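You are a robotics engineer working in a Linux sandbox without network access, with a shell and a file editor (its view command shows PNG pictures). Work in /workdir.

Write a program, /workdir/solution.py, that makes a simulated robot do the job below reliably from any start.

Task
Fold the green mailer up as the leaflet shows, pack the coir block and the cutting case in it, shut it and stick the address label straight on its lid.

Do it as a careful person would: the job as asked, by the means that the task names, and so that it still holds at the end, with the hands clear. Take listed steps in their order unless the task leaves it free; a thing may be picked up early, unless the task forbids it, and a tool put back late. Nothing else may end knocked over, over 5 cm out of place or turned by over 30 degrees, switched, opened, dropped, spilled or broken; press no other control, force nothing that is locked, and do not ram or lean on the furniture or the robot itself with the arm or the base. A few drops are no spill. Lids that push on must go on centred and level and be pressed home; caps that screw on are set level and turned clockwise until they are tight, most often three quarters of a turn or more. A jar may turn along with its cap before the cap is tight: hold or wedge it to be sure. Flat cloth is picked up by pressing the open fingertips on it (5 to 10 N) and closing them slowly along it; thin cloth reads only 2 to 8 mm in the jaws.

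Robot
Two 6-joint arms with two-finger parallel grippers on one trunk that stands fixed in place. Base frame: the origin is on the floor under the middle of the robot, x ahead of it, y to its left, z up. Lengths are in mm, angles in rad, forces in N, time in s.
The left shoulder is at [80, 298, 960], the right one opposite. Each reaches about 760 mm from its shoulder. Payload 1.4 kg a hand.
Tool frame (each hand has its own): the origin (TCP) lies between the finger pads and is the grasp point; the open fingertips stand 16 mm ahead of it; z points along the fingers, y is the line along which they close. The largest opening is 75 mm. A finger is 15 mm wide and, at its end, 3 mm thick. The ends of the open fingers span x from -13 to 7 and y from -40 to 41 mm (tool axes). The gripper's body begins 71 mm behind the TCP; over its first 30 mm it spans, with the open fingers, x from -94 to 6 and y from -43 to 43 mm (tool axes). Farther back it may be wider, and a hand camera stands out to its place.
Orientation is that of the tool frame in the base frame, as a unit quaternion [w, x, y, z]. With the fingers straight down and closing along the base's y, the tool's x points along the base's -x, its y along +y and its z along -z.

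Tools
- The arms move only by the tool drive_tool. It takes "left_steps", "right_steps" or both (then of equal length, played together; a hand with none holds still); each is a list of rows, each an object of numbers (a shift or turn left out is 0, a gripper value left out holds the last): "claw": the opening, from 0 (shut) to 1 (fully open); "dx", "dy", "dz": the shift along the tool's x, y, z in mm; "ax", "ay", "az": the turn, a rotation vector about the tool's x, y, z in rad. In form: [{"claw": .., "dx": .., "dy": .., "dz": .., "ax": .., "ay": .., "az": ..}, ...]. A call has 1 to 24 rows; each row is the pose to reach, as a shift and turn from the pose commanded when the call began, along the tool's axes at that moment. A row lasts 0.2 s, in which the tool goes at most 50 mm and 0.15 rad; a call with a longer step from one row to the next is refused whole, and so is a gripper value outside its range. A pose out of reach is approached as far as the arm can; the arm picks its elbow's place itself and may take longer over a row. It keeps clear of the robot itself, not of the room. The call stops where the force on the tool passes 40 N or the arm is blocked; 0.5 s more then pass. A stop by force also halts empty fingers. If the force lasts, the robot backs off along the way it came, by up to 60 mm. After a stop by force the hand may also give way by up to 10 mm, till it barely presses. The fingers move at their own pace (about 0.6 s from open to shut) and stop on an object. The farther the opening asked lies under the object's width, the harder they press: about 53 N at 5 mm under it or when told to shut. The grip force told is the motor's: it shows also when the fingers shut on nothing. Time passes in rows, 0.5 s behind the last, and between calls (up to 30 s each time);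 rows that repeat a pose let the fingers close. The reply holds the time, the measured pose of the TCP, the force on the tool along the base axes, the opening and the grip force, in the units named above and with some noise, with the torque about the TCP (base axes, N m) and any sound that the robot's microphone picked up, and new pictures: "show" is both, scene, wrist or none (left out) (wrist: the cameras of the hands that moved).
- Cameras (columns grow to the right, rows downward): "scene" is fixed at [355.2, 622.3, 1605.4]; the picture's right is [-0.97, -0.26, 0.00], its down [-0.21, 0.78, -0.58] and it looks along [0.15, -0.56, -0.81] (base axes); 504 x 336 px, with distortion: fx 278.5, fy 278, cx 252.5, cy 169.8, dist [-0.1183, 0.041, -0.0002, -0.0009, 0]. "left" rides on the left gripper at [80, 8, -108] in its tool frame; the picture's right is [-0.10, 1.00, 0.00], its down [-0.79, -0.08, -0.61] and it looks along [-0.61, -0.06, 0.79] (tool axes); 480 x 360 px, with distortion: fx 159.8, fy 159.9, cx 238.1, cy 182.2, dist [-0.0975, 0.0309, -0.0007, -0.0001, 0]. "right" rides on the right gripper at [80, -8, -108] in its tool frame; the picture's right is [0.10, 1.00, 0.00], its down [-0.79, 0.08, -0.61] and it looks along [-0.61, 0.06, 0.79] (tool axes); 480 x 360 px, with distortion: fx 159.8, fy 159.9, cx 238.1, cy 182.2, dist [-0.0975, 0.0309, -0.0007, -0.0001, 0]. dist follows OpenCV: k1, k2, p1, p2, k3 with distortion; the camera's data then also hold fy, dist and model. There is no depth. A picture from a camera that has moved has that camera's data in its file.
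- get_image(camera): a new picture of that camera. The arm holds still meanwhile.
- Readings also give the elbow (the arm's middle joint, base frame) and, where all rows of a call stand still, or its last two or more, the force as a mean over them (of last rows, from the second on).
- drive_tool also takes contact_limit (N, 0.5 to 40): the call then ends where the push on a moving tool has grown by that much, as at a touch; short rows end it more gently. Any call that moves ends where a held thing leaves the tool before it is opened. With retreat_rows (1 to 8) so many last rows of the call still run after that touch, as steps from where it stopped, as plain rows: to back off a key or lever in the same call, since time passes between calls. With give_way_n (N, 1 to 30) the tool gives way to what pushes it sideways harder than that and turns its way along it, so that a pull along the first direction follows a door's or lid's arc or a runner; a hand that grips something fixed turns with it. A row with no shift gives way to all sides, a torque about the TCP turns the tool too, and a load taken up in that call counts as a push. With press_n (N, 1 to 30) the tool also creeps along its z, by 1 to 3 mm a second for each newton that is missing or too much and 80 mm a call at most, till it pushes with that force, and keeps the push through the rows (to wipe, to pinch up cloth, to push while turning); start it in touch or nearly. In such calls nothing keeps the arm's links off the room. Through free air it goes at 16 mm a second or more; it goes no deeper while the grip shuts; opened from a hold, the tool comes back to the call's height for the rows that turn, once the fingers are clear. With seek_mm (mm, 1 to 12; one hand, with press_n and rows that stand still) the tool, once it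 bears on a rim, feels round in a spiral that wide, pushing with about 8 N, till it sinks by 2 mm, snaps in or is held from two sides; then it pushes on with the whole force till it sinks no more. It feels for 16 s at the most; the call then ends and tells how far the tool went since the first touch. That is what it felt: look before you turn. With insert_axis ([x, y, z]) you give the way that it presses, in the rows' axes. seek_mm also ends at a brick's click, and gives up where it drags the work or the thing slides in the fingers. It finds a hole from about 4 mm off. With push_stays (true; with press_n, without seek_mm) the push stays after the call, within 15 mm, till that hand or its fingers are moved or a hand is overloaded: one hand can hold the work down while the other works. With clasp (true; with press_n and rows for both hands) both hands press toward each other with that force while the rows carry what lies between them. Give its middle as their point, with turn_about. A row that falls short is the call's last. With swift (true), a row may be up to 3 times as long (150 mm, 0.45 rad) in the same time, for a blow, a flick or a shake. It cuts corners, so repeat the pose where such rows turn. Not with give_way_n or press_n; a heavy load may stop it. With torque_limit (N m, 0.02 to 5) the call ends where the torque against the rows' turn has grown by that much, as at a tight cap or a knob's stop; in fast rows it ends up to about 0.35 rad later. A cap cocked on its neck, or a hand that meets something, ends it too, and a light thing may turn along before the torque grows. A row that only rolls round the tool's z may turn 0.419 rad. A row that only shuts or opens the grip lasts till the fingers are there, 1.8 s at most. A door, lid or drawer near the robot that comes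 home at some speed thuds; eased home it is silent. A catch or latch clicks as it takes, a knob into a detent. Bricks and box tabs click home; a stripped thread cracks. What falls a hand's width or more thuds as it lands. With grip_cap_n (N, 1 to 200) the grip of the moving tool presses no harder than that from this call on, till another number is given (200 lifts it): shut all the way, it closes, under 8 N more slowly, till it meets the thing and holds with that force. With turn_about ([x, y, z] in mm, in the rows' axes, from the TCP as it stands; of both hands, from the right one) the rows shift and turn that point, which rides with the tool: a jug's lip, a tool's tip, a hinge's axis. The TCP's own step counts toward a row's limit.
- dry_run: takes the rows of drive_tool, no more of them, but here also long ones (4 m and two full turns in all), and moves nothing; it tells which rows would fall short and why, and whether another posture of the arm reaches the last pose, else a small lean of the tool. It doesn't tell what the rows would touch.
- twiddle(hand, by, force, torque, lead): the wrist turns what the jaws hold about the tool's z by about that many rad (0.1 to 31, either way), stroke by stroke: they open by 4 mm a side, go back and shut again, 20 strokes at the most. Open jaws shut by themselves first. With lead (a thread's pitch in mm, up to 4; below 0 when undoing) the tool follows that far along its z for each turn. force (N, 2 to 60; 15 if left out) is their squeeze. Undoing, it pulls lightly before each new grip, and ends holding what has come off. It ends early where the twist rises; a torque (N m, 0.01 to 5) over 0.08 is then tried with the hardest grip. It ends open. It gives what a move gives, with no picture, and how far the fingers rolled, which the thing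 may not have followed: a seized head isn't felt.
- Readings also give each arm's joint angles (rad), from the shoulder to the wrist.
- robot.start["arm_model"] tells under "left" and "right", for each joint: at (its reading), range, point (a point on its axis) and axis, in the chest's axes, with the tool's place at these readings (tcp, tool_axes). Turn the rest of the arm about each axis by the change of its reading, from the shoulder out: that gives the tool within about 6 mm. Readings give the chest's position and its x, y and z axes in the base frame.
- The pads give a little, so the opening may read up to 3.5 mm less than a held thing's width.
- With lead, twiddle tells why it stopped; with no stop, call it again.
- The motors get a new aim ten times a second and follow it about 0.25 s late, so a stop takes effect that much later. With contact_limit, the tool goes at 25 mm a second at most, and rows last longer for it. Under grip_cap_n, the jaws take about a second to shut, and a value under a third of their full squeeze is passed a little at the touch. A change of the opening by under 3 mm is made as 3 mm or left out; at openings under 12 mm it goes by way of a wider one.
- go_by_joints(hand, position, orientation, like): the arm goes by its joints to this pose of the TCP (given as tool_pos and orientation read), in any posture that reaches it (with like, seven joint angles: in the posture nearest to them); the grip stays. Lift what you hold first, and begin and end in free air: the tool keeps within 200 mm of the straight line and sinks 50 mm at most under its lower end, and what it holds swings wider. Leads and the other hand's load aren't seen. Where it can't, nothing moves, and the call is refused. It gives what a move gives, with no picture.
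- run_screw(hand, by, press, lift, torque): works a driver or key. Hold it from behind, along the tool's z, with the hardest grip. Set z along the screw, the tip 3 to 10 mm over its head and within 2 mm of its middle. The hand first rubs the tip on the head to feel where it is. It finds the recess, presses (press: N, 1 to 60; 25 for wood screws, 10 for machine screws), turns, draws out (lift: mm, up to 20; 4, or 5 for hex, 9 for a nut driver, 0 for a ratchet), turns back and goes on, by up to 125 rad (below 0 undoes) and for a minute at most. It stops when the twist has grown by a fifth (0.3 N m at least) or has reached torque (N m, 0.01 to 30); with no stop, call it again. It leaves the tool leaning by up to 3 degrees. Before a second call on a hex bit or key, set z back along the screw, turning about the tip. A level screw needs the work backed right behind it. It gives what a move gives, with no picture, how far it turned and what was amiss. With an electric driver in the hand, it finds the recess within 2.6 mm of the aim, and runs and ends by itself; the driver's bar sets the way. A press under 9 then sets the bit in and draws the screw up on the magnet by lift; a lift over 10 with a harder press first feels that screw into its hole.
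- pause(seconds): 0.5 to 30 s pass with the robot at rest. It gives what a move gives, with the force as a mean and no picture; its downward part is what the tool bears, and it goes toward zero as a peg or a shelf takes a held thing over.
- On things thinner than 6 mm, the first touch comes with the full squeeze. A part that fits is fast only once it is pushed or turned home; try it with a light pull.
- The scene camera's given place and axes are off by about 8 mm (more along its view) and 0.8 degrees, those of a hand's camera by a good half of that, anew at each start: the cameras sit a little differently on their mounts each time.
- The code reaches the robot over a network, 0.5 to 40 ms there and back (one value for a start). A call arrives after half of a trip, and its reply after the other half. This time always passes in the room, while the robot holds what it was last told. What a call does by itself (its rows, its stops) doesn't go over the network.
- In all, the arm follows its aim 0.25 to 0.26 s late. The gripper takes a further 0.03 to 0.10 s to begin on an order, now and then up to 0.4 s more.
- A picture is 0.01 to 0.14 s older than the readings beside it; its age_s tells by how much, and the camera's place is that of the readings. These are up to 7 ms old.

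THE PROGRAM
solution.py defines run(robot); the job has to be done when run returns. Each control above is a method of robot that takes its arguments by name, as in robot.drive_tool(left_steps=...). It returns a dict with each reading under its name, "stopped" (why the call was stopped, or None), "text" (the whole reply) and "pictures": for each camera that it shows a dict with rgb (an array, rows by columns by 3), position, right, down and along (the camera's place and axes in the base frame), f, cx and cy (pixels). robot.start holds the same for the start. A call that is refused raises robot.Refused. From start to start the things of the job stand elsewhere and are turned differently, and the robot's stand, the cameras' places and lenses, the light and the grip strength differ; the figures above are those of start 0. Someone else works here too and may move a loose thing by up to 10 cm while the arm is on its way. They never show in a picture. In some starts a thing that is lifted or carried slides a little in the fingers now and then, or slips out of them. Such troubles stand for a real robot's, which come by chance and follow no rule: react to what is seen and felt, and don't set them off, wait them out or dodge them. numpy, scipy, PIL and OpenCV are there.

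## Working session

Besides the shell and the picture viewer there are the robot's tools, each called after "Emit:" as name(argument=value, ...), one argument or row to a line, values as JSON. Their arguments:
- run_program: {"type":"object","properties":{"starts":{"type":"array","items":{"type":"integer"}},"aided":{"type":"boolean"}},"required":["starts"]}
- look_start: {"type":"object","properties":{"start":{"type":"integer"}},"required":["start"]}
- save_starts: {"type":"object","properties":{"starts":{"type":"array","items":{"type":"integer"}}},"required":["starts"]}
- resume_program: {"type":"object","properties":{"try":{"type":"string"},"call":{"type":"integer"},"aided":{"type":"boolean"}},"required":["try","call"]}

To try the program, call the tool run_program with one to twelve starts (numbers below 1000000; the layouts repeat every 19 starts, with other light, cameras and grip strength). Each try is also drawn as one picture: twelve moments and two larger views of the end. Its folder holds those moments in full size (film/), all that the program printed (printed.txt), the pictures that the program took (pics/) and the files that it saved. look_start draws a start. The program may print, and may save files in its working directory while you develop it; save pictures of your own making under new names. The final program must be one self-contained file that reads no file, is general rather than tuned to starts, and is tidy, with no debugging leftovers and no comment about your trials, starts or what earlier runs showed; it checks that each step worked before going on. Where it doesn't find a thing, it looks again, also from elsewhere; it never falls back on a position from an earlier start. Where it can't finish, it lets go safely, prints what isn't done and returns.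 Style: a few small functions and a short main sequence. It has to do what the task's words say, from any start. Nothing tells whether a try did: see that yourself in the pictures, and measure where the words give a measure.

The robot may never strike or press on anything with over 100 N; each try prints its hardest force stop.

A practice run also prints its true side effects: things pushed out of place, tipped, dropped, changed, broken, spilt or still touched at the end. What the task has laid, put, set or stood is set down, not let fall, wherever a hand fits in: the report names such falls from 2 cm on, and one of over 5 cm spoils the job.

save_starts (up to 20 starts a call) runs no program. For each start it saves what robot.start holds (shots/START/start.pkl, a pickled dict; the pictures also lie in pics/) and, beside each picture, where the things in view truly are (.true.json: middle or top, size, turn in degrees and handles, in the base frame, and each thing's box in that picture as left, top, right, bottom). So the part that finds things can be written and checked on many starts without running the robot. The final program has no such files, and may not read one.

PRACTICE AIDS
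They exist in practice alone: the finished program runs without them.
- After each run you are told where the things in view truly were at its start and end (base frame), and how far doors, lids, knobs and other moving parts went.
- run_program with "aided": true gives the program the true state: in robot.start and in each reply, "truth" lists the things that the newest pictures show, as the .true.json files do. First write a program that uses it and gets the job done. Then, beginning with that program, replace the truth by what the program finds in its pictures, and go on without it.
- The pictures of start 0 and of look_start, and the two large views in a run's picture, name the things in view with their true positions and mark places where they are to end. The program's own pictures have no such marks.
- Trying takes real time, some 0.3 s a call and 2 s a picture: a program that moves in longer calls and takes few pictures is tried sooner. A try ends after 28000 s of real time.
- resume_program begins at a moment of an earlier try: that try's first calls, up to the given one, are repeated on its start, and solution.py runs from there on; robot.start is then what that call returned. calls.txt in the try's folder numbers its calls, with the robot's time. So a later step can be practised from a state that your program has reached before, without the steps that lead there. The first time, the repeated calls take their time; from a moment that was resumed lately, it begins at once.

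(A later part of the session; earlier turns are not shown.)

```bash
cd /workdir && cat devlib.py
```

```text
# ======== development harness (not part of the final program)
import pickle, sys, time, traceback
np.set_printoptions(precision=1, suppress=True, linewidth=220)
PEND = ['']; LOG = None; NCALL = [0]; TRUTH = {}; DATA = dict(moves=[], shots=[]); T0 = time.time()
def say(*a): print(*a, file=LOG, flush=True)
def where():
    f = sys._getframe(2); names = []
    while f:
        if f.f_code.co_name not in ('play', 'move', 'go', 'travel_to_joints', '<listcomp>', '_play', 'call', '_call', 'view', 'attempt', '<lambda>'): names.append(f'{f.f_code.co_name}')
        if len(names) == 2: break
        f = f.f_back
    return '<'.join(names)
SHORT = lambda k: k.replace('green mailer ', '').replace('right ', 'R').replace('left ', 'L').replace(' wall', '').replace('wall ', '').replace('front ear', 'fear').replace('back ear', 'bear').replace('tuck ', '').replace('lid wing', 'wing')
def truth_pose(T):
    loc = {'Louter': (0, 95.7, 1, 0), 'Router': (0, -95.7, -1, 0), 'front': (-51.5, 0, 1, -90), 'back': (51.5, 0, -1, -90)}
    ks = [k for k in loc if k in T]
    if not ks: return None
    yaw = np.degrees(np.angle(sum(np.exp(1j * np.radians(bearing(np.array(T[k]['axis']) * loc[k][2]) + loc[k][3])) for k in ks)))
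    c = [np.array(T[k]['pivot']) - turn(Z, yaw) @ vec(*loc[k][:2], 0) for k in ks] + ([np.array(T['green mailer']['centre'])] if 'green mailer' in T else [])
    return flat(*np.mean(c, 0)[:2], yaw)
def truth_text():
    p = truth_pose(TRUTH)
    return ' '.join(f'{k}:{t["now"]:.0f}' for k, t in TRUTH.items() if abs(t.get('now', 0)) > 2.5 and not (abs(t['now'] - 89) < 4 and k[1:] in ('outer', 'inner', 'top', 'fear', 'bear'))) + (f' @{p.p[:2].round().astype(int)} {p.yaw:.1f}' if p else '') + (f' tilt {TRUTH["green mailer"]["tilt"]}' if TRUTH.get('green mailer', {}).get('tilt') else '')
_call0, _play0 = Rig.call, Rig.play
def _call(rig, control, **kw):
    if control == 'drive_tool' and any(k in where() for k in CFG.get('show', ())) and not where().startswith('travel'): kw['show'] = 'wrist'
    NCALL[0] += 1; r = _call0(rig, control, **kw)
    if r.get('pictures'): TRUTH.clear(); TRUTH.update({SHORT(t['name']): t for t in r.get('truth', [])})
    extra = [l[:170] for l in r['text'].split('\n') if not l.startswith(('left_', 'right_', 'chest', 'time_s', 'pictures', 'truth')) and 'joints allow' not in l and l.strip() not in ('', 'taken')]
    if extra: say(NCALL[0], '!!', *extra, *([f"{k} {r[k]}" for k in ('left_tool_pos', 'left_contact_force', 'left_joint angles', 'right_tool_pos', 'right_contact_force', 'right_joint angles')] if r.get('stopped') else []))
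    PEND[0] = ('| ' + truth_text()) if 'show' in kw and TRUTH else ''
    for cam, pic in (r.get('pictures') or {}).items(): cv2.imwrite(f'c{NCALL[0]:03d}_{cam}.jpg', pic['rgb'][..., ::-1], [1, 97])
    if control == 'get_image' and kw['camera'] != 'scene':
        a = rig.left if kw['camera'] == 'left' else rig.right; DATA['shots'].append((NCALL[0], a.name, a.q, a.drift, truth_pose(TRUTH), dict(TRUTH), a.pose(a.at) @ a.mount, a.frame, dict(rig.angles), where(), {k: v for k, v in r['pictures'][a.name].items() if k in ('f', 'fy', 'cx', 'cy', 'dist')}))
    return r
def _play(rig, plans, **kw):
    _play0(rig, plans, **kw)
    for a in plans:
        DATA['moves'].append((NCALL[0], a.name, a.wanted, a.sent, a.q, a.drift, norm(a.push), where()))
        g, m = a.frame.inverse @ a.pose(a.wanted), a.frame.inverse @ a.pose(a.q)
        if not CFG.get('quiet') or not any(k in where() for k in CFG['quiet']):
            say(NCALL[0], where().split('<')[0], a.name[0], g.p.round().astype(int), 'd', (m.p - g.p).round().astype(int), *(['w', a.width] if abs(a.width - a.gap) > 1.2 else []), PEND[0] if a is list(plans)[-1] else '')
Rig.call, Rig.play = _call, _play
def run(robot):
    global LOG
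    LOG = open('log.txt', 'w'); rig = Rig(robot); names = [s.__name__ for s in STEPS]; first = 0
    if CFG.get('resume'):
        f = CFG['resume']; state, NCALL[0] = pickle.load(open(f'/workdir/runs/{f}.pkl', 'rb')); first = names.index(CFG.get('first') or f.split('/')[1].split('-')[0])
        for a, d in zip(rig.arms, state.pop('arms')): a.__dict__.update(unpack(d))
        rig.__dict__.update(unpack(state))
    try:
        for step in STEPS[first:]:
            state = pack_({k: v for k, v in rig.__dict__.items() if k not in ('robot', 'arms', 'left', 'right', 'heard')}); state['arms'] = [pack_(a.__dict__) for a in rig.arms]
            pickle.dump((state, NCALL[0]), open(step.__name__ + '.pkl', 'wb')); say('=====', step.__name__, 'call', NCALL[0], f'{time.time() - T0:.0f}s')
            if step.__name__ == CFG.get('stop'): break
            globals().get('attempt', lambda rig, step: step(rig))(rig, step)
    except Exception as e:
        say('FAILED', repr(e)[:300], *[f'{f.name}:{f.lineno}' for f in traceback.extract_tb(e.__traceback__)[1:]]); print('FAILED', step.__name__, repr(e)[:200])
    say('end', NCALL[0], f'{time.time() - T0:.0f}s')
    pickle.dump(pack_(DATA), open('data.pkl', 'wb'))
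def pack_(x):
    if isinstance(x, Pose): return ('Pose', x.p, x.R)
    if isinstance(x, dict): return {k: pack_(v) for k, v in x.items()}
    if type(x) in (list, tuple): return type(x)(pack_(v) for v in x)
    return x
def unpack(x):
    if type(x) is tuple and len(x) == 3 and isinstance(x[0], str) and x[0] == 'Pose': return Pose(x[1], x[2])
    if isinstance(x, dict): return {k: unpack(v) for k, v in x.items()}
    if type(x) in (list, tuple): return type(x)(unpack(v) for v in x)
    return x
_solve0 = solve_calibration
def solve_calibration(rig, shots):
    DATA['cal'] = ([[(q, v.pose) for q, v in t] for t in shots], [a.mount for a in rig.arms]); r = _solve0(rig, shots)
    say('cal', [len(s) for s in shots], round(r, 2), rig.left.frame.p, round(rig.left.frame.yaw, 1), truth_text(), *[(a.offset * 1000).round().astype(int) for a in rig.arms], *[a.shift for a in rig.arms]); return r

_look0 = Rig.look
def _look(rig, arm, *a, **k):
    before = arm.frame; _look0(rig, arm, *a, **k); f = arm.frame; t = truth_pose(TRUTH)
    say(NCALL[0], 'LOOK', where().split('<')[0], arm.name[0], f'{SEEN[0].match:.2f}/{SEEN[0].count}', (f.p - vec(0, 0, TABLE)).round().astype(int), f'{f.yaw:.1f}', 'tilt', turn_of(levelled(f).R.T @ f.R)[:2], *([] if t is None else ['err', (f.p - t.p)[:2], round(wrap(f.yaw - t.yaw), 1)]),
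        *[f'{SHORT(k)}:{v:.0f}/{TRUTH.get(SHORT(k), {}).get("now", np.nan):.0f}'.replace('nan', '?') for k, v in rig.angles.items() if abs(v) > 3 or abs(TRUTH.get(SHORT(k), {}).get('now', 0)) > 3])
Rig.look = _look
SEEN = [None]; _fit0, _search0, _thing0, _spot0 = fit_mailer, search_mailer, search_thing, best_spot
def fit_mailer(*a, **k): SEEN[0] = _fit0(*a, **k); return SEEN[0]
def search_mailer(*a, **k):
    old = SEEN[0]; r = _search0(*a, **k); SEEN[0] = r
    if 'look' in where(): say('   searched', round(old.match, 2), old.count, '->', round(r.match, 2), r.count)
    return r
def search_thing(view, name, *a, **k):
    p, s = _thing0(view, name, *a, **k); t = TRUTH.get(name.replace('label', 'address label'))
    say(NCALL[0], 'THING', name, p.p[:2].round(), round(p.yaw), round(s, 2), *(['err', p.p[:2] - t['centre'][:2], round(wrap(p.yaw - t['yaw'], 90), 1)] if t else [])); return p, s
def best_spot(rig, near, *a, **k):
    r = _spot0(rig, near, *a, **k); say('   spot', where(), r.p[:2].round(), round(r.yaw), 'edge', round(rig.edge)); return r
```

```bash
cd /workdir && ./build "dict(show=('roll_side','lock_side','fold_wing','shut_lid','bend_flap','take_label','stick_label'), quiet=('travel','survey','rest','stroke','park','settle'))" && cat ll sheet.py && cat steps.py | sed -n '/label/,$p' | head -60
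```

```text
#!/bin/bash
d=$(ls -d /workdir/runs/* | sort -V | tail -1); [ -n "$1" ] && d=$(ls -d /workdir/runs/$1* | tail -1); cat $d/log.txt | sed -E 's/  */ /g; s/\[ /[/g' | grep -v '^ *[~^]*$\|^ File' | cut -c1-230
#!/usr/bin/env python3
"""sheet.py RUN cam [cols] [scale] [from] [to] [crop x0 y0 x1 y1] -> tmp/c.png"""
import sys,glob,cv2,numpy as np,os
run=sorted(glob.glob(f'/workdir/runs/{sys.argv[1]}*'))[-1] if sys.argv[1]!='last' else max(glob.glob('/workdir/runs/*'),key=lambda p:int(os.path.basename(p).split('_')[0]))
cam=sys.argv[2]; a=sys.argv[3:]
cols=int(a[0]) if a else 4; sc=float(a[1]) if len(a)>1 else 0.7
lo=int(a[2]) if len(a)>2 else 0; hi=int(a[3]) if len(a)>3 else 9999
fs=[f for f in sorted(glob.glob(run+'/c*.jpg')+glob.glob(run+'/*/c*.jpg')) or sorted(glob.glob(run+'/pics/*.png')) if any(c in os.path.basename(f) for c in cam.split(',')) and lo<=int(os.path.basename(f).split('_')[0].lstrip('c'))<=hi]
ims=[]
for f in fs:
    im=cv2.imread(f)
    if len(a)>4: x0,y0,x1,y1=map(int,a[4:8]); im=im[y0:y1,x0:x1]
    else: im=cv2.copyMakeBorder(im,0,360-im.shape[0],0,504-im.shape[1],0)
    im=cv2.resize(im,None,fx=sc,fy=sc,interpolation=cv2.INTER_AREA if sc<1 else cv2.INTER_CUBIC)
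    cv2.putText(im,os.path.basename(f)[:-4],(3,14),0,0.5,(0,255,255),1); ims.append(im)
while len(ims)%cols: ims.append(ims[0]*0)
if not ims: ims=[np.zeros((8,8,3),np.uint8)]*cols
cv2.imwrite('/workdir/tmp/c.png',np.vstack([np.hstack(ims[i:i+cols]) for i in range(0,len(ims),cols)]))
print(run,len(fs))
```

Emit:
run_program(
  starts=[1,0],
  aided=true,
)

```text
start 1: the program ran to its end; ended at 564 s after 260 calls; force stops 0; side effects: swap box right side is still touched; swap box right inner is still touched; swap box left roll is still touched; picture: runs/075_start1/film.png
truly, at the start (base frame, mm): green mailer middle [459.0, 185.0, 736.0], turned -107.0 degrees; coir block middle [328.0, 377.0, 743.0], turned 101.0 degrees; green mailer inside top [463.0, 184.0, 738.0], turned -107.0 degrees; cutting case middle [597.0, 492.0, 743.0], turned -92.0 degrees; address label middle [519.0, -181.0, 810.0], turned -115.0 degrees; green mailer right front ear middle [350.0, 98.0, 736.0], turned to -0.0 degrees (shut 90.0, open 0.0); green mailer right inner wall middle [404.0, 3.0, 736.0], turned to -0.0 degrees (shut 90.0, open 0.0); green mailer right wall top middle [413.0, 33.0, 736.0], turned to -0.0 degrees (shut 90.0, open 0.0); green mailer right outer wall middle [423.0, 65.0, 736.0], turned to -0.0 degrees (shut 90.0, open 0.0); green mailer front wall middle [382.0, 208.0, 736.0], turned to 0.0 degrees (shut 90.0, open 0.0); green mailer left front ear middle [417.0, 318.0, 736.0], turned to -0.0 degrees (shut 90.0, open 0.0); green mailer right back ear middle [502.0, 52.0, 736.0], turned to 0.0 degrees (shut 90.0, open 0.0); green mailer left outer wall middle [496.0, 305.0, 736.0], turned to -0.0 degrees (shut 90.0, open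 0.0); green mailer left wall top middle [505.0, 336.0, 736.0], turned to -0.0 degrees (shut 90.0, open 0.0); green mailer left inner wall middle [515.0, 367.0, 736.0], turned to -0.0 degrees (shut 90.0, open 0.0); green mailer back wall middle [537.0, 161.0, 736.0], turned to -0.0 degrees (shut 90.0, open 0.0)
truly, at the end (base frame, mm): green mailer middle [452.0, 58.0, 737.0], turned -103.0 degrees; green mailer inside top [456.0, 57.0, 738.0], turned -103.0 degrees; address label middle [519.0, -181.0, 810.0], turned -115.0 degrees; green mailer right front ear middle [404.0, -26.0, 765.0], turned to 89.7 degrees (shut 90.0, open 0.0); green mailer right outer wall middle [431.0, -35.0, 767.0], turned to 90.3 degrees (shut 90.0, open 0.0); green mailer right wall top middle [431.0, -32.0, 796.0], turned to 90.9 degrees (shut 90.0, open 0.0); green mailer left back ear middle [503.0, 141.0, 767.0], turned to 90.2 degrees (shut 90.0, open 0.0); green mailer left wall top middle [474.0, 154.0, 798.0], turned to 41.4 degrees (shut 90.0, open 0.0); green mailer left outer wall middle [474.0, 154.0, 766.0], turned to 84.9 degrees (shut 90.0, open 0.0); green mailer left lid wing middle [533.0, 148.0, 846.0], turned to -5.1 degrees (shut 90.0, open 0.0); green mailer left inner wall middle [467.0, 125.0, 806.0], turned to 44.2 degrees (shut 90.0, open 0.0); green mailer left front ear middle [445.0, 154.0, 764.0], turned to 89.5 degrees (shut 90.0, open 0.0); green mailer front wall middle [402.0, 69.0, 766.0], turned to 90.7 degrees (shut 90.0, open 0.0); green mailer right lid wing middle [484.0, -58.0, 846.0], turned to 1.2 degrees (shut 90.0, open 0.0); green mailer back wall middle [504.0, 46.0, 767.0], turned to 86.0 degrees (shut 90.0, open 0.0); green mailer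 lid middle [508.0, 45.0, 846.0], turned to 1.8 degrees (shut 90.0, open 0.0)
truly, parts that move: green mailer right front ear turns from 90 (shut) to 0 (open) degrees: -0 at the start, -33.1 to 153 on the way, 89.7 at the end; green mailer right inner wall turns from 90 (shut) to 0 (open) degrees: -0 at the start, -0 to 110.5 on the way, 89.6 at the end; green mailer right wall top turns from 90 (shut) to 0 (open) degrees: -0 at the start, -0.1 to 98.7 on the way, 90.9 at the end; green mailer right outer wall turns from 90 (shut) to 0 (open) degrees: -0 at the start, -0 to 90.4 on the way, 90.3 at the end; green mailer front wall turns from 90 (shut) to 0 (open) degrees: 0 at the start, 0 to 150 on the way, 90.7 at the end; green mailer left front ear turns from 90 (shut) to 0 (open) degrees: -0 at the start, -33.1 to 154.9 on the way, 89.5 at the end; green mailer right back ear turns from 90 (shut) to 0 (open) degrees: 0 at the start, -1.2 to 159.9 on the way, 89.8 at the end; green mailer left outer wall turns from 90 (shut) to 0 (open) degrees: -0 at the start, -5.2 to 90.4 on the way, 84.9 at the end
clear_table: the left arm cannot reach [496. 503. 756.]
fold_left: stopped in row 2 (left hand): the arm was blocked; the commanded pose is now the measured one
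FAILED fold_left Trouble('stopped in row 2 (left hand): the arm was blocked; the commanded pose is now the measured one')

start 0: the program ran to its end; ended at 425 s after 190 calls; force stops 0; side effects: swap box flap is still touched; picture: runs/075_start0/film.png
truly, at the start (base frame, mm): green mailer middle [463.0, 121.0, 736.0], turned -82.0 degrees; coir block middle [461.0, 426.0, 743.0], turned -86.0 degrees; green mailer inside top [467.0, 121.0, 738.0], turned -82.0 degrees; cutting case middle [566.0, 416.0, 743.0], turned 76.0 degrees; address label middle [530.0, -239.0, 810.0], turned -115.0 degrees; green mailer right front ear middle [399.0, -3.0, 736.0], turned to -0.0 degrees (shut 90.0, open 0.0); green mailer front wall middle [383.0, 110.0, 736.0], turned to 0.0 degrees (shut 90.0, open 0.0); green mailer right outer wall middle [480.0, -3.0, 736.0], turned to -0.0 degrees (shut 90.0, open 0.0); green mailer left front ear middle [369.0, 224.0, 736.0], turned to -0.0 degrees (shut 90.0, open 0.0); green mailer right wall top middle [484.0, -36.0, 736.0], turned to -0.0 degrees (shut 90.0, open 0.0); green mailer right inner wall middle [488.0, -68.0, 736.0], turned to -0.0 degrees (shut 90.0, open 0.0); green mailer left wall top middle [442.0, 278.0, 736.0], turned to -0.0 degrees (shut 90.0, open 0.0); green mailer left inner wall middle [438.0, 310.0, 736.0], turned to -0.0 degrees (shut 90.0, open 0.0); green mailer left outer wall middle [446.0, 245.0, 736.0], turned to -0.0 degrees (shut 90.0, open 0.0); green mailer right back ear middle [557.0, 18.0, 736.0], turned to 0.0 degrees (shut 90.0, open 0.0); green mailer left back ear middle [527.0, 245.0, 736.0], turned to 0.0 degrees (shut 90.0, open 0.0)
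truly, at the end (base frame, mm): green mailer middle [394.0, 212.0, 736.0], turned -70.0 degrees; coir block middle [481.0, 500.0, 743.0], turned -91.0 degrees; green mailer inside top [398.0, 213.0, 738.0], turned -70.0 degrees; cutting case middle [389.0, 503.0, 743.0], turned -92.0 degrees; address label middle [530.0, -239.0, 810.0], turned -115.0 degrees; green mailer right outer wall middle [427.0, 121.0, 766.0], turned to 89.6 degrees (shut 90.0, open 0.0); green mailer right inner wall middle [424.0, 129.0, 769.0], turned to 105.2 degrees (shut 90.0, open 0.0); green mailer right back ear middle [453.0, 134.0, 765.0], turned to 89.4 degrees (shut 90.0, open 0.0); green mailer right wall top middle [425.0, 124.0, 797.0], turned to 70.3 degrees (shut 90.0, open 0.0); green mailer right front ear middle [396.0, 114.0, 766.0], turned to 89.4 degrees (shut 90.0, open 0.0); green mailer tuck flap middle [434.0, 226.0, 921.0], turned to -1.9 degrees (shut 90.0, open 0.0); green mailer right lid wing middle [475.0, 128.0, 846.0], turned to 0.4 degrees (shut 90.0, open 0.0); green mailer left lid wing middle [403.0, 327.0, 845.0], turned to 1.2 degrees (shut 90.0, open 0.0); green mailer lid middle [439.0, 228.0, 845.0], turned to 4.4 degrees (shut 90.0, open 0.0); green mailer front wall middle [344.0, 194.0, 766.0], turned to 86.4 degrees (shut 90.0, open 0.0); green mailer left back ear middle [404.0, 337.0, 765.0], turned to -1.2 degrees (shut 90.0, open 0.0)
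truly, parts that move: green mailer right front ear turns from 90 (shut) to 0 (open) degrees: -0 at the start, -30.4 to 153.2 on the way, 89.4 at the end; green mailer front wall turns from 90 (shut) to 0 (open) degrees: 0 at the start, 0 to 149.2 on the way, 86.4 at the end; green mailer right outer wall turns from 90 (shut) to 0 (open) degrees: -0 at the start, -0.6 to 90.4 on the way, 89.6 at the end; green mailer left front ear turns from 90 (shut) to 0 (open) degrees: -0 at the start, -30.4 to -0 on the way, -12.9 at the end; green mailer right wall top turns from 90 (shut) to 0 (open) degrees: -0 at the start, -0 to 98.8 on the way, 70.3 at the end; green mailer right inner wall turns from 90 (shut) to 0 (open) degrees: -0 at the start, -0 to 105.2 on the way, 105.2 at the end; green mailer left wall top turns from 90 (shut) to 0 (open) degrees: -0 at the start, -4.7 to -0 on the way, -0.4 at the end; green mailer left inner wall turns from 90 (shut) to 0 (open) degrees: -0 at the start, -3.9 to -0 on the way, -1 at the end
fold_right: the right side wall did not click
FAILED fold_right Trouble('the right side wall did not click')
```

```bash
cd /workdir && ./ll 075_start1 | sed -n '/fold_right call/,$p'; echo; ./ll 075_start0 | sed -n '/fold_right call/,$p'
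```

```text
===== fold_right call 184 395s
 spot fold_right<run [365. 230.] 32 edge 285
185 carry l [217 155 181] d [-2 1 1] w 2.0 
186 fold_right l [55 50 181] d [-1 1 -1] w 2.0 
188 LOOK fold_right r 0.92/182 [352 216 0] 31.6 tilt [-0.2 -0.7] err [1.2 -1.9] 0.1 back:79/80 front:88/? Lfear:-14/? Rfear:-18/-14 lid:6/5 flap:2/3
189 set_back l [67 50 181] d [7 1 -1] w 2.0 
191 LOOK fold_ear r 0.94/93 [351 219 1] 31.5 tilt [-0.1 -0. ] err [0.5 1. ] 0.4 back:78/79 front:88/? Lfear:-14/? Rfear:-18/-14 lid:8/5
192 fold_ear r [76 -127 11] d [1 0 1] 
193 fold_ear r [34 -60 20] d [0 2 1] 
195 fold_ear r [25 -138 92] d [-1 -2 -4] 
197 LOOK fold_ear r 0.96/168 [345 219 2] 31.5 tilt [0.2 0.4] err [-2.8 1.3] 0.3 back:77/78 front:90/? Lfear:-14/? Rfear:-14/-14 lid:7/5 Rbear:88/93
198 fold_ear r [-73 -127 15] d [-1 2 -1] 
199 fold_ear r [-28 -62 16] d [-5 2 -1] 
201 fold_ear r [-21 -138 86] d [-2 -2 -4] 
204 seat_front r [-56 -55 42] d [3 -1 1] 
205 seat_front r [-76 -55 104] d [-1 0 -1] 
206 set_back l [48 50 181] d [2 0 0] w 2.0 
208 LOOK roll_side r 0.95/232 [347 218 0] 31.6 tilt [0.3 -0.1] err [-1.4 0.7] 0.1 back:88/87 front:88/? Lfear:-14/? Rfear:88/88 lid:5/6 Rbear:89/93
209 roll_side l [48 76 213] d [0 2 -4] w 2.0 | lid:3 back:72 @[341 220] 32.1 tilt 17
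210 roll_side r [-5 -200 10] d [-2 3 -3] | lid:3 back:72 @[341 220] 32.2 tilt 17
211 roll_side l [48 50 181] d [2 3 0] w 2.0 | Rinner:4 Rtop:5 Router:9 lid:4 back:87 @[344 219] 31.9
212 LOOK roll_side r 0.87/179 [341 219 2] 32.5 tilt [0.3 -0.1] err [-3.4 -0.3] 0.6 back:86/87 front:88/? Lfear:-14/? Rfear:88/88 lid:5/4 Rbear:90/93 Router:7/9 Rtop:4/5 Rinner:4/4
213 set_back l [48 50 181] d [4 3 0] w 2.0 | Rinner:4 Rtop:5 Router:9 lid:4 back:87 @[344 219] 31.9
214 roll_side r [-5 -109 107] d [-2 6 0] | Rinner:6 Rtop:7 Router:83 lid:5 front:87 back:87 @[345 219] 31.9
215 roll_side r [5 -93 83] d [-10 8 -9] | Rtop:68 Rinner:12 lid:5 front:87 back:88 @[345 219] 31.9
216 roll_side r [26 -88 55] d [-11 8 -10] | Rtop:99 Rinner:17 back:88 front:87 lid:5 @[345 218] 31.9
217 LOOK roll_side r 0.95/139 [346 218 2] 32.4 tilt [0.1 -0. ] err [1.3 -0.6] 0.5 back:88/88 front:90/87 Lfear:-14/? Rfear:88/90 lid:5/5 Rbear:90/92 Router:91/90 Rtop:75/99 Rinner:35/17
218 roll_side r [26 -88 31] d [-6 6 -3] | Rinner:50 Rtop:99 back:88 lid:5 front:87 @[345 218] 31.9
219 lock_side r [26 -92 22] d [1 0 6] w 8.5 | Rinner:110 Rtop:70 back:89 lid:5 front:87 @[349 221] 31.9
220 lock_side r [26 -92 22] d [1 0 6] w 9.2 | Rinner:109 Rtop:71 back:89 lid:5 front:87 @[349 221] 31.9
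221 lock_side r [26 -92 11] d [3 0 15] w 9.2 | Rinner:104 Rtop:76 flap:-3 back:90 lid:5 front:87 @[351 222] 31.9
222 !! heard: click
222 lock_side r [26 -92 11] d [4 0 10] w 9.5 | Rinner:99 Rtop:81 flap:-3 back:90 lid:5 front:88 @[351 222] 31.9
223 lock_side r [26 -92 11] d [2 1 -2] w 9.5 | Rinner:98 Rtop:83 flap:-3 back:90 lid:5 front:88 @[351 222] 31.9
224 lock_side r [26 -92 11] d [1 1 -4] w 9.2 | Rinner:97 Rtop:84 flap:-3 back:90 lid:5 front:88 @[351 222] 31.9
225 lock_side r [20 -92 25] d [-4 0 -7] | flap:-3 lid:5 front:88 back:90 @[351 222] 31.9
226 fold_right r [-5 -92 30] d [-4 2 -4] 
227 pinch r [-5 -92 30] d [-4 2 -5] w 8.5 
===== fold_left call 227 543s
228 let_go l [48 116 227] d [-1 1 -3] 
 spot fold_left<run [430. 80.] -6 edge 285
230 carry r [-64 -230 30] d [-4 -1 -5] w 8.5 
231 fold_left r [-5 -92 30] d [-6 -5 -8] w 8.5 
233 LOOK fold_ear l 0.80/56 [438 78 -1] -6.2 tilt [-0. 0.1] err [2.4 1.6] 0.7 back:88/90 front:90/89 Lfear:-14/? Rfear:88/90 lid:8/? Rbear:90/90 Router:90/90 Rtop:90/89 Rinner:90/91
234 fold_ear l [74 127 15] d [-1 1 -2] 
235 fold_ear l [31 60 16] d [1 0 0] 
237 fold_ear l [22 138 87] d [0 1 -1] 
239 LOOK fold_ear l 0.93/127 [437 76 -1] -5.9 tilt [0.1 0.1] err [1.3 1.2] 1.0 back:87/90 front:91/89 Lfear:-12/-14 Rfear:88/90 lid:8/5 Rbear:90/90 Router:90/90 Rtop:90/89 Rinner:90/91 Lbear:88/?
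240 fold_ear l [-73 127 16] d [-3 -1 -2] 
241 fold_ear l [-28 62 15] d [-4 0 -2] 
243 fold_ear l [-21 138 85] d [0 2 -1] 
245 LOOK roll_side l 0.92/169 [435 78 -1] -7.2 tilt [0.3 -0.3] err [-1.2 3.2] 0.3 back:87/90 front:91/89 Lfear:88/? Rfear:88/90 lid:7/5 Rbear:90/90 Router:90/90 Rtop:90/89 Rinner:90/91 Lbear:89/?
246 roll_side r [-5 -96 39] d [-3 -4 -4] w 8.5 | front:89 back:90 lid:5 @[437 74] -7.0 tilt 8
247 roll_side l [-5 200 10] d [-1 -1 -2] | front:89 back:90 @[437 74] -6.9 tilt 8
248 roll_side r [-5 -92 30] d [-6 -5 -8] w 8.5 | Linner:4 Ltop:5 Louter:9 front:89 back:90 @[437 73] -6.9
249 LOOK roll_side l 0.88/161 [437 75 0] -6.6 tilt [0. 0.2] err [-0.2 1.7] 0.3 back:90/90 front:90/89 Lfear:88/? Rfear:88/90 lid:5/? Rbear:90/90 Router:90/90 Rtop:90/90 Rinner:90/91 Lbear:90/? Louter:7/9 Ltop:4/5 Linner:4/4
250 roll_side l [-5 109 107] d [3 25 -5] | Linner:8 Ltop:8 Louter:61 front:89 @[439 72] -8.0 tilt 1
251 roll_side l [5 93 83] d [-1 22 -4] | Linner:34 Ltop:66 Louter:49 @[443 56] -10.4
252 roll_side l [26 88 55] d [-3 -4 6] | Linner:63 Ltop:54 Louter:69 @[444 60] -10.4
253 LOOK roll_side l 0.85/116 [445 61 1] -10.0 tilt [-0.2 0.8] err [0.8 0.9] 0.4 back:90/? front:90/? Lfear:89/90 Rfear:88/90 lid:4/? Rbear:90/90 Router:90/90 Rtop:90/91 Rinner:90/90 Lbear:90/91 Louter:69/69 Ltop:61/54 Linner:33/6
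254 roll_side l [26 88 31] d [25 4 31] | Ltop:44 Linner:76 Louter:75 Lfear:98 @[451 58] -13.3
255 lock_side l [26 92 22] d [35 3 43] | Ltop:42 Lwing:-3 Linner:45 @[451 58] -13.3
256 lock_side l [26 92 22] d [35 3 43] | Ltop:42 Lwing:-3 Linner:45 @[451 58] -13.3
257 lock_side l [26 92 11] d [37 9 38] | Ltop:39 Lwing:-5 Linner:44 @[450 59] -12.7
258 lock_side l [26 92 11] d [36 10 35] | Ltop:39 Lwing:-5 Linner:44 @[450 59] -12.7
259 lock_side l [26 92 11] d [31 17 25] | Ltop:40 Linner:44 Lwing:-5 @[450 59] -12.7
260 !! stops so far: 1 stopped in row 2 (left hand): the arm was blocked; the commanded pose is now the measured one left_tool_pos [518.8, 162.1, 784.1] left_contact_force [0.5, -0.1, 0.8] left_joint angles [0.353, 0.63, 0.0, 2.15
FAILED Trouble('stopped in row 2 (left hand): the arm was blocked; the commanded pose is now the measured one') attempt:1631 fold_left:1383 lock_side:1336 go:664 move:661 _play:1684 play:643
end 260 670s

===== fold_right call 150 344s
 spot fold_right<run [413. 215.] 20 edge 335
151 carry l [217 100 182] d [-2 2 2] w 2.0 
152 fold_right l [55 50 181] d [-2 1 -1] w 2.0 
154 LOOK fold_right r 0.95/178 [392 205 -2] 19.7 tilt [-0.2 -0.3] err [1.2 -1.4] -0.2 back:77/78 front:86/? Lfear:-10/? Rfear:-12/-13 lid:7/6 flap:2/5
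155 set_back l [67 50 181] d [7 0 -1] w 2.0 
157 LOOK fold_ear r 0.93/76 [392 207 1] 19.6 tilt [0.1 -0. ] err [0.7 -0. ] 0.3 back:76/78 front:86/? Lfear:-10/? Rfear:-12/-13 lid:9/6 flap:3/3
158 fold_ear r [76 -127 10] d [1 -3 1] 
159 fold_ear r [34 -60 20] d [0 0 0] 
161 fold_ear r [25 -138 92] d [-1 -2 -3] 
163 LOOK fold_ear r 0.97/155 [387 207 0] 19.0 tilt [0.1 0.5] err [-1.4 0.3] 0.4 back:76/78 front:87/? Lfear:-10/? Rfear:-12/-13 lid:8/6 flap:2/3 Rbear:88/90
164 fold_ear r [-74 -127 15] d [0 1 1] 
165 fold_ear r [-29 -62 17] d [-4 0 -1] 
167 fold_ear r [-22 -138 87] d [-1 -2 -2] 
169 seat_front r [-56 -55 42] d [3 -2 0] 
170 seat_front r [-76 -55 104] d [-1 -1 -2] 
171 set_back l [48 50 181] d [2 -1 0] w 2.0 
173 LOOK roll_side r 0.93/219 [389 206 -2] 19.3 tilt [-0.2 -0.3] err [0.3 -0.3] 0.0 back:87/87 front:88/? Lfear:-10/? Rfear:88/88 lid:6/6 Rbear:89/90
174 roll_side l [48 76 213] d [0 2 -4] w 2.0 | lid:3 back:73 @[387 215] 20.3 tilt 17
175 roll_side r [-5 -200 10] d [-1 2 -1] | lid:3 back:73 @[387 215] 20.4 tilt 17
176 roll_side l [48 50 181] d [3 4 1] w 2.0 | Rinner:4 Rtop:5 Router:8 lid:4 back:87 @[388 213] 19.9
177 LOOK roll_side r 0.92/184 [386 212 1] 20.4 tilt [0.5 -0.1] err [-2.4 -0.8] 0.6 back:86/87 front:88/? Lfear:-10/? Rfear:88/88 lid:6/4 Rbear:90/90 Router:8/8 Rtop:3/5 Rinner:2/4
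178 set_back l [48 50 181] d [3 4 1] w 2.0 | Rinner:4 Rtop:5 Router:8 lid:4 back:87 @[388 212] 19.9
179 roll_side r [-5 -109 107] d [-1 6 3] | Rinner:6 Rtop:7 Router:82 lid:4 front:86 back:87 @[388 212] 19.9
180 roll_side r [5 -93 83] d [-10 8 -7] | Rtop:65 Rinner:13 lid:4 front:86 back:87 @[388 212] 19.9
181 roll_side r [26 -88 55] d [-10 6 -10] | Rtop:99 Rinner:18 back:87 front:86 lid:4 @[388 212] 19.9
182 LOOK roll_side r 0.94/133 [390 209 3] 20.1 tilt [0.4 0.4] err [2.2 -2.9] 0.3 back:88/87 front:85/86 Lfear:-10/? Rfear:88/90 lid:5/4 Rbear:90/90 Router:92/90 Rtop:75/99 Rinner:35/18
183 roll_side r [26 -88 31] d [-5 7 1] | Rinner:47 Rtop:99 back:87 lid:4 front:86 @[388 211] 19.9
184 lock_side r [26 -92 22] d [2 4 9] w 17.2 | Rinner:80 back:90 lid:5 front:86 @[394 212] 19.9
185 lock_side r [26 -92 22] d [2 4 9] w 17.8 | Rinner:80 back:90 lid:5 front:86 @[394 212] 19.9
186 lock_side r [26 -92 11] d [2 4 18] w 17.8 | Rinner:80 back:90 lid:5 front:86 @[394 212] 19.9
187 lock_side r [26 -92 11] d [1 4 16] w 18.2 | Rinner:80 back:90 lid:5 front:86 @[394 212] 19.9
188 lock_side r [26 -92 11] d [2 6 8] w 19.8 | Rinner:80 back:90 lid:5 front:86 @[394 212] 19.9
189 lock_side r [26 -92 11] d [2 6 0] w 21.4 | Rinner:80 back:90 lid:5 front:86 @[394 212] 19.9
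190 lock_side r [20 -92 25] d [-4 0 -5] | Rinner:105 Rtop:70 lid:4 back:90 front:86 @[394 212] 19.9
FAILED Trouble('the right side wall did not click') attempt:1631 fold_right:1367 lock_side:1340
end 190 479s
```

```bash
cd /workdir && ./sheet.py 075_start1 left 4 0.8 247 256; cp tmp/c.png tmp/c1.png; ./sheet.py 075_start0 right 4 0.8 179 190
```

```text
/workdir/runs/075_start1 9
/workdir/runs/075_start0 12
```

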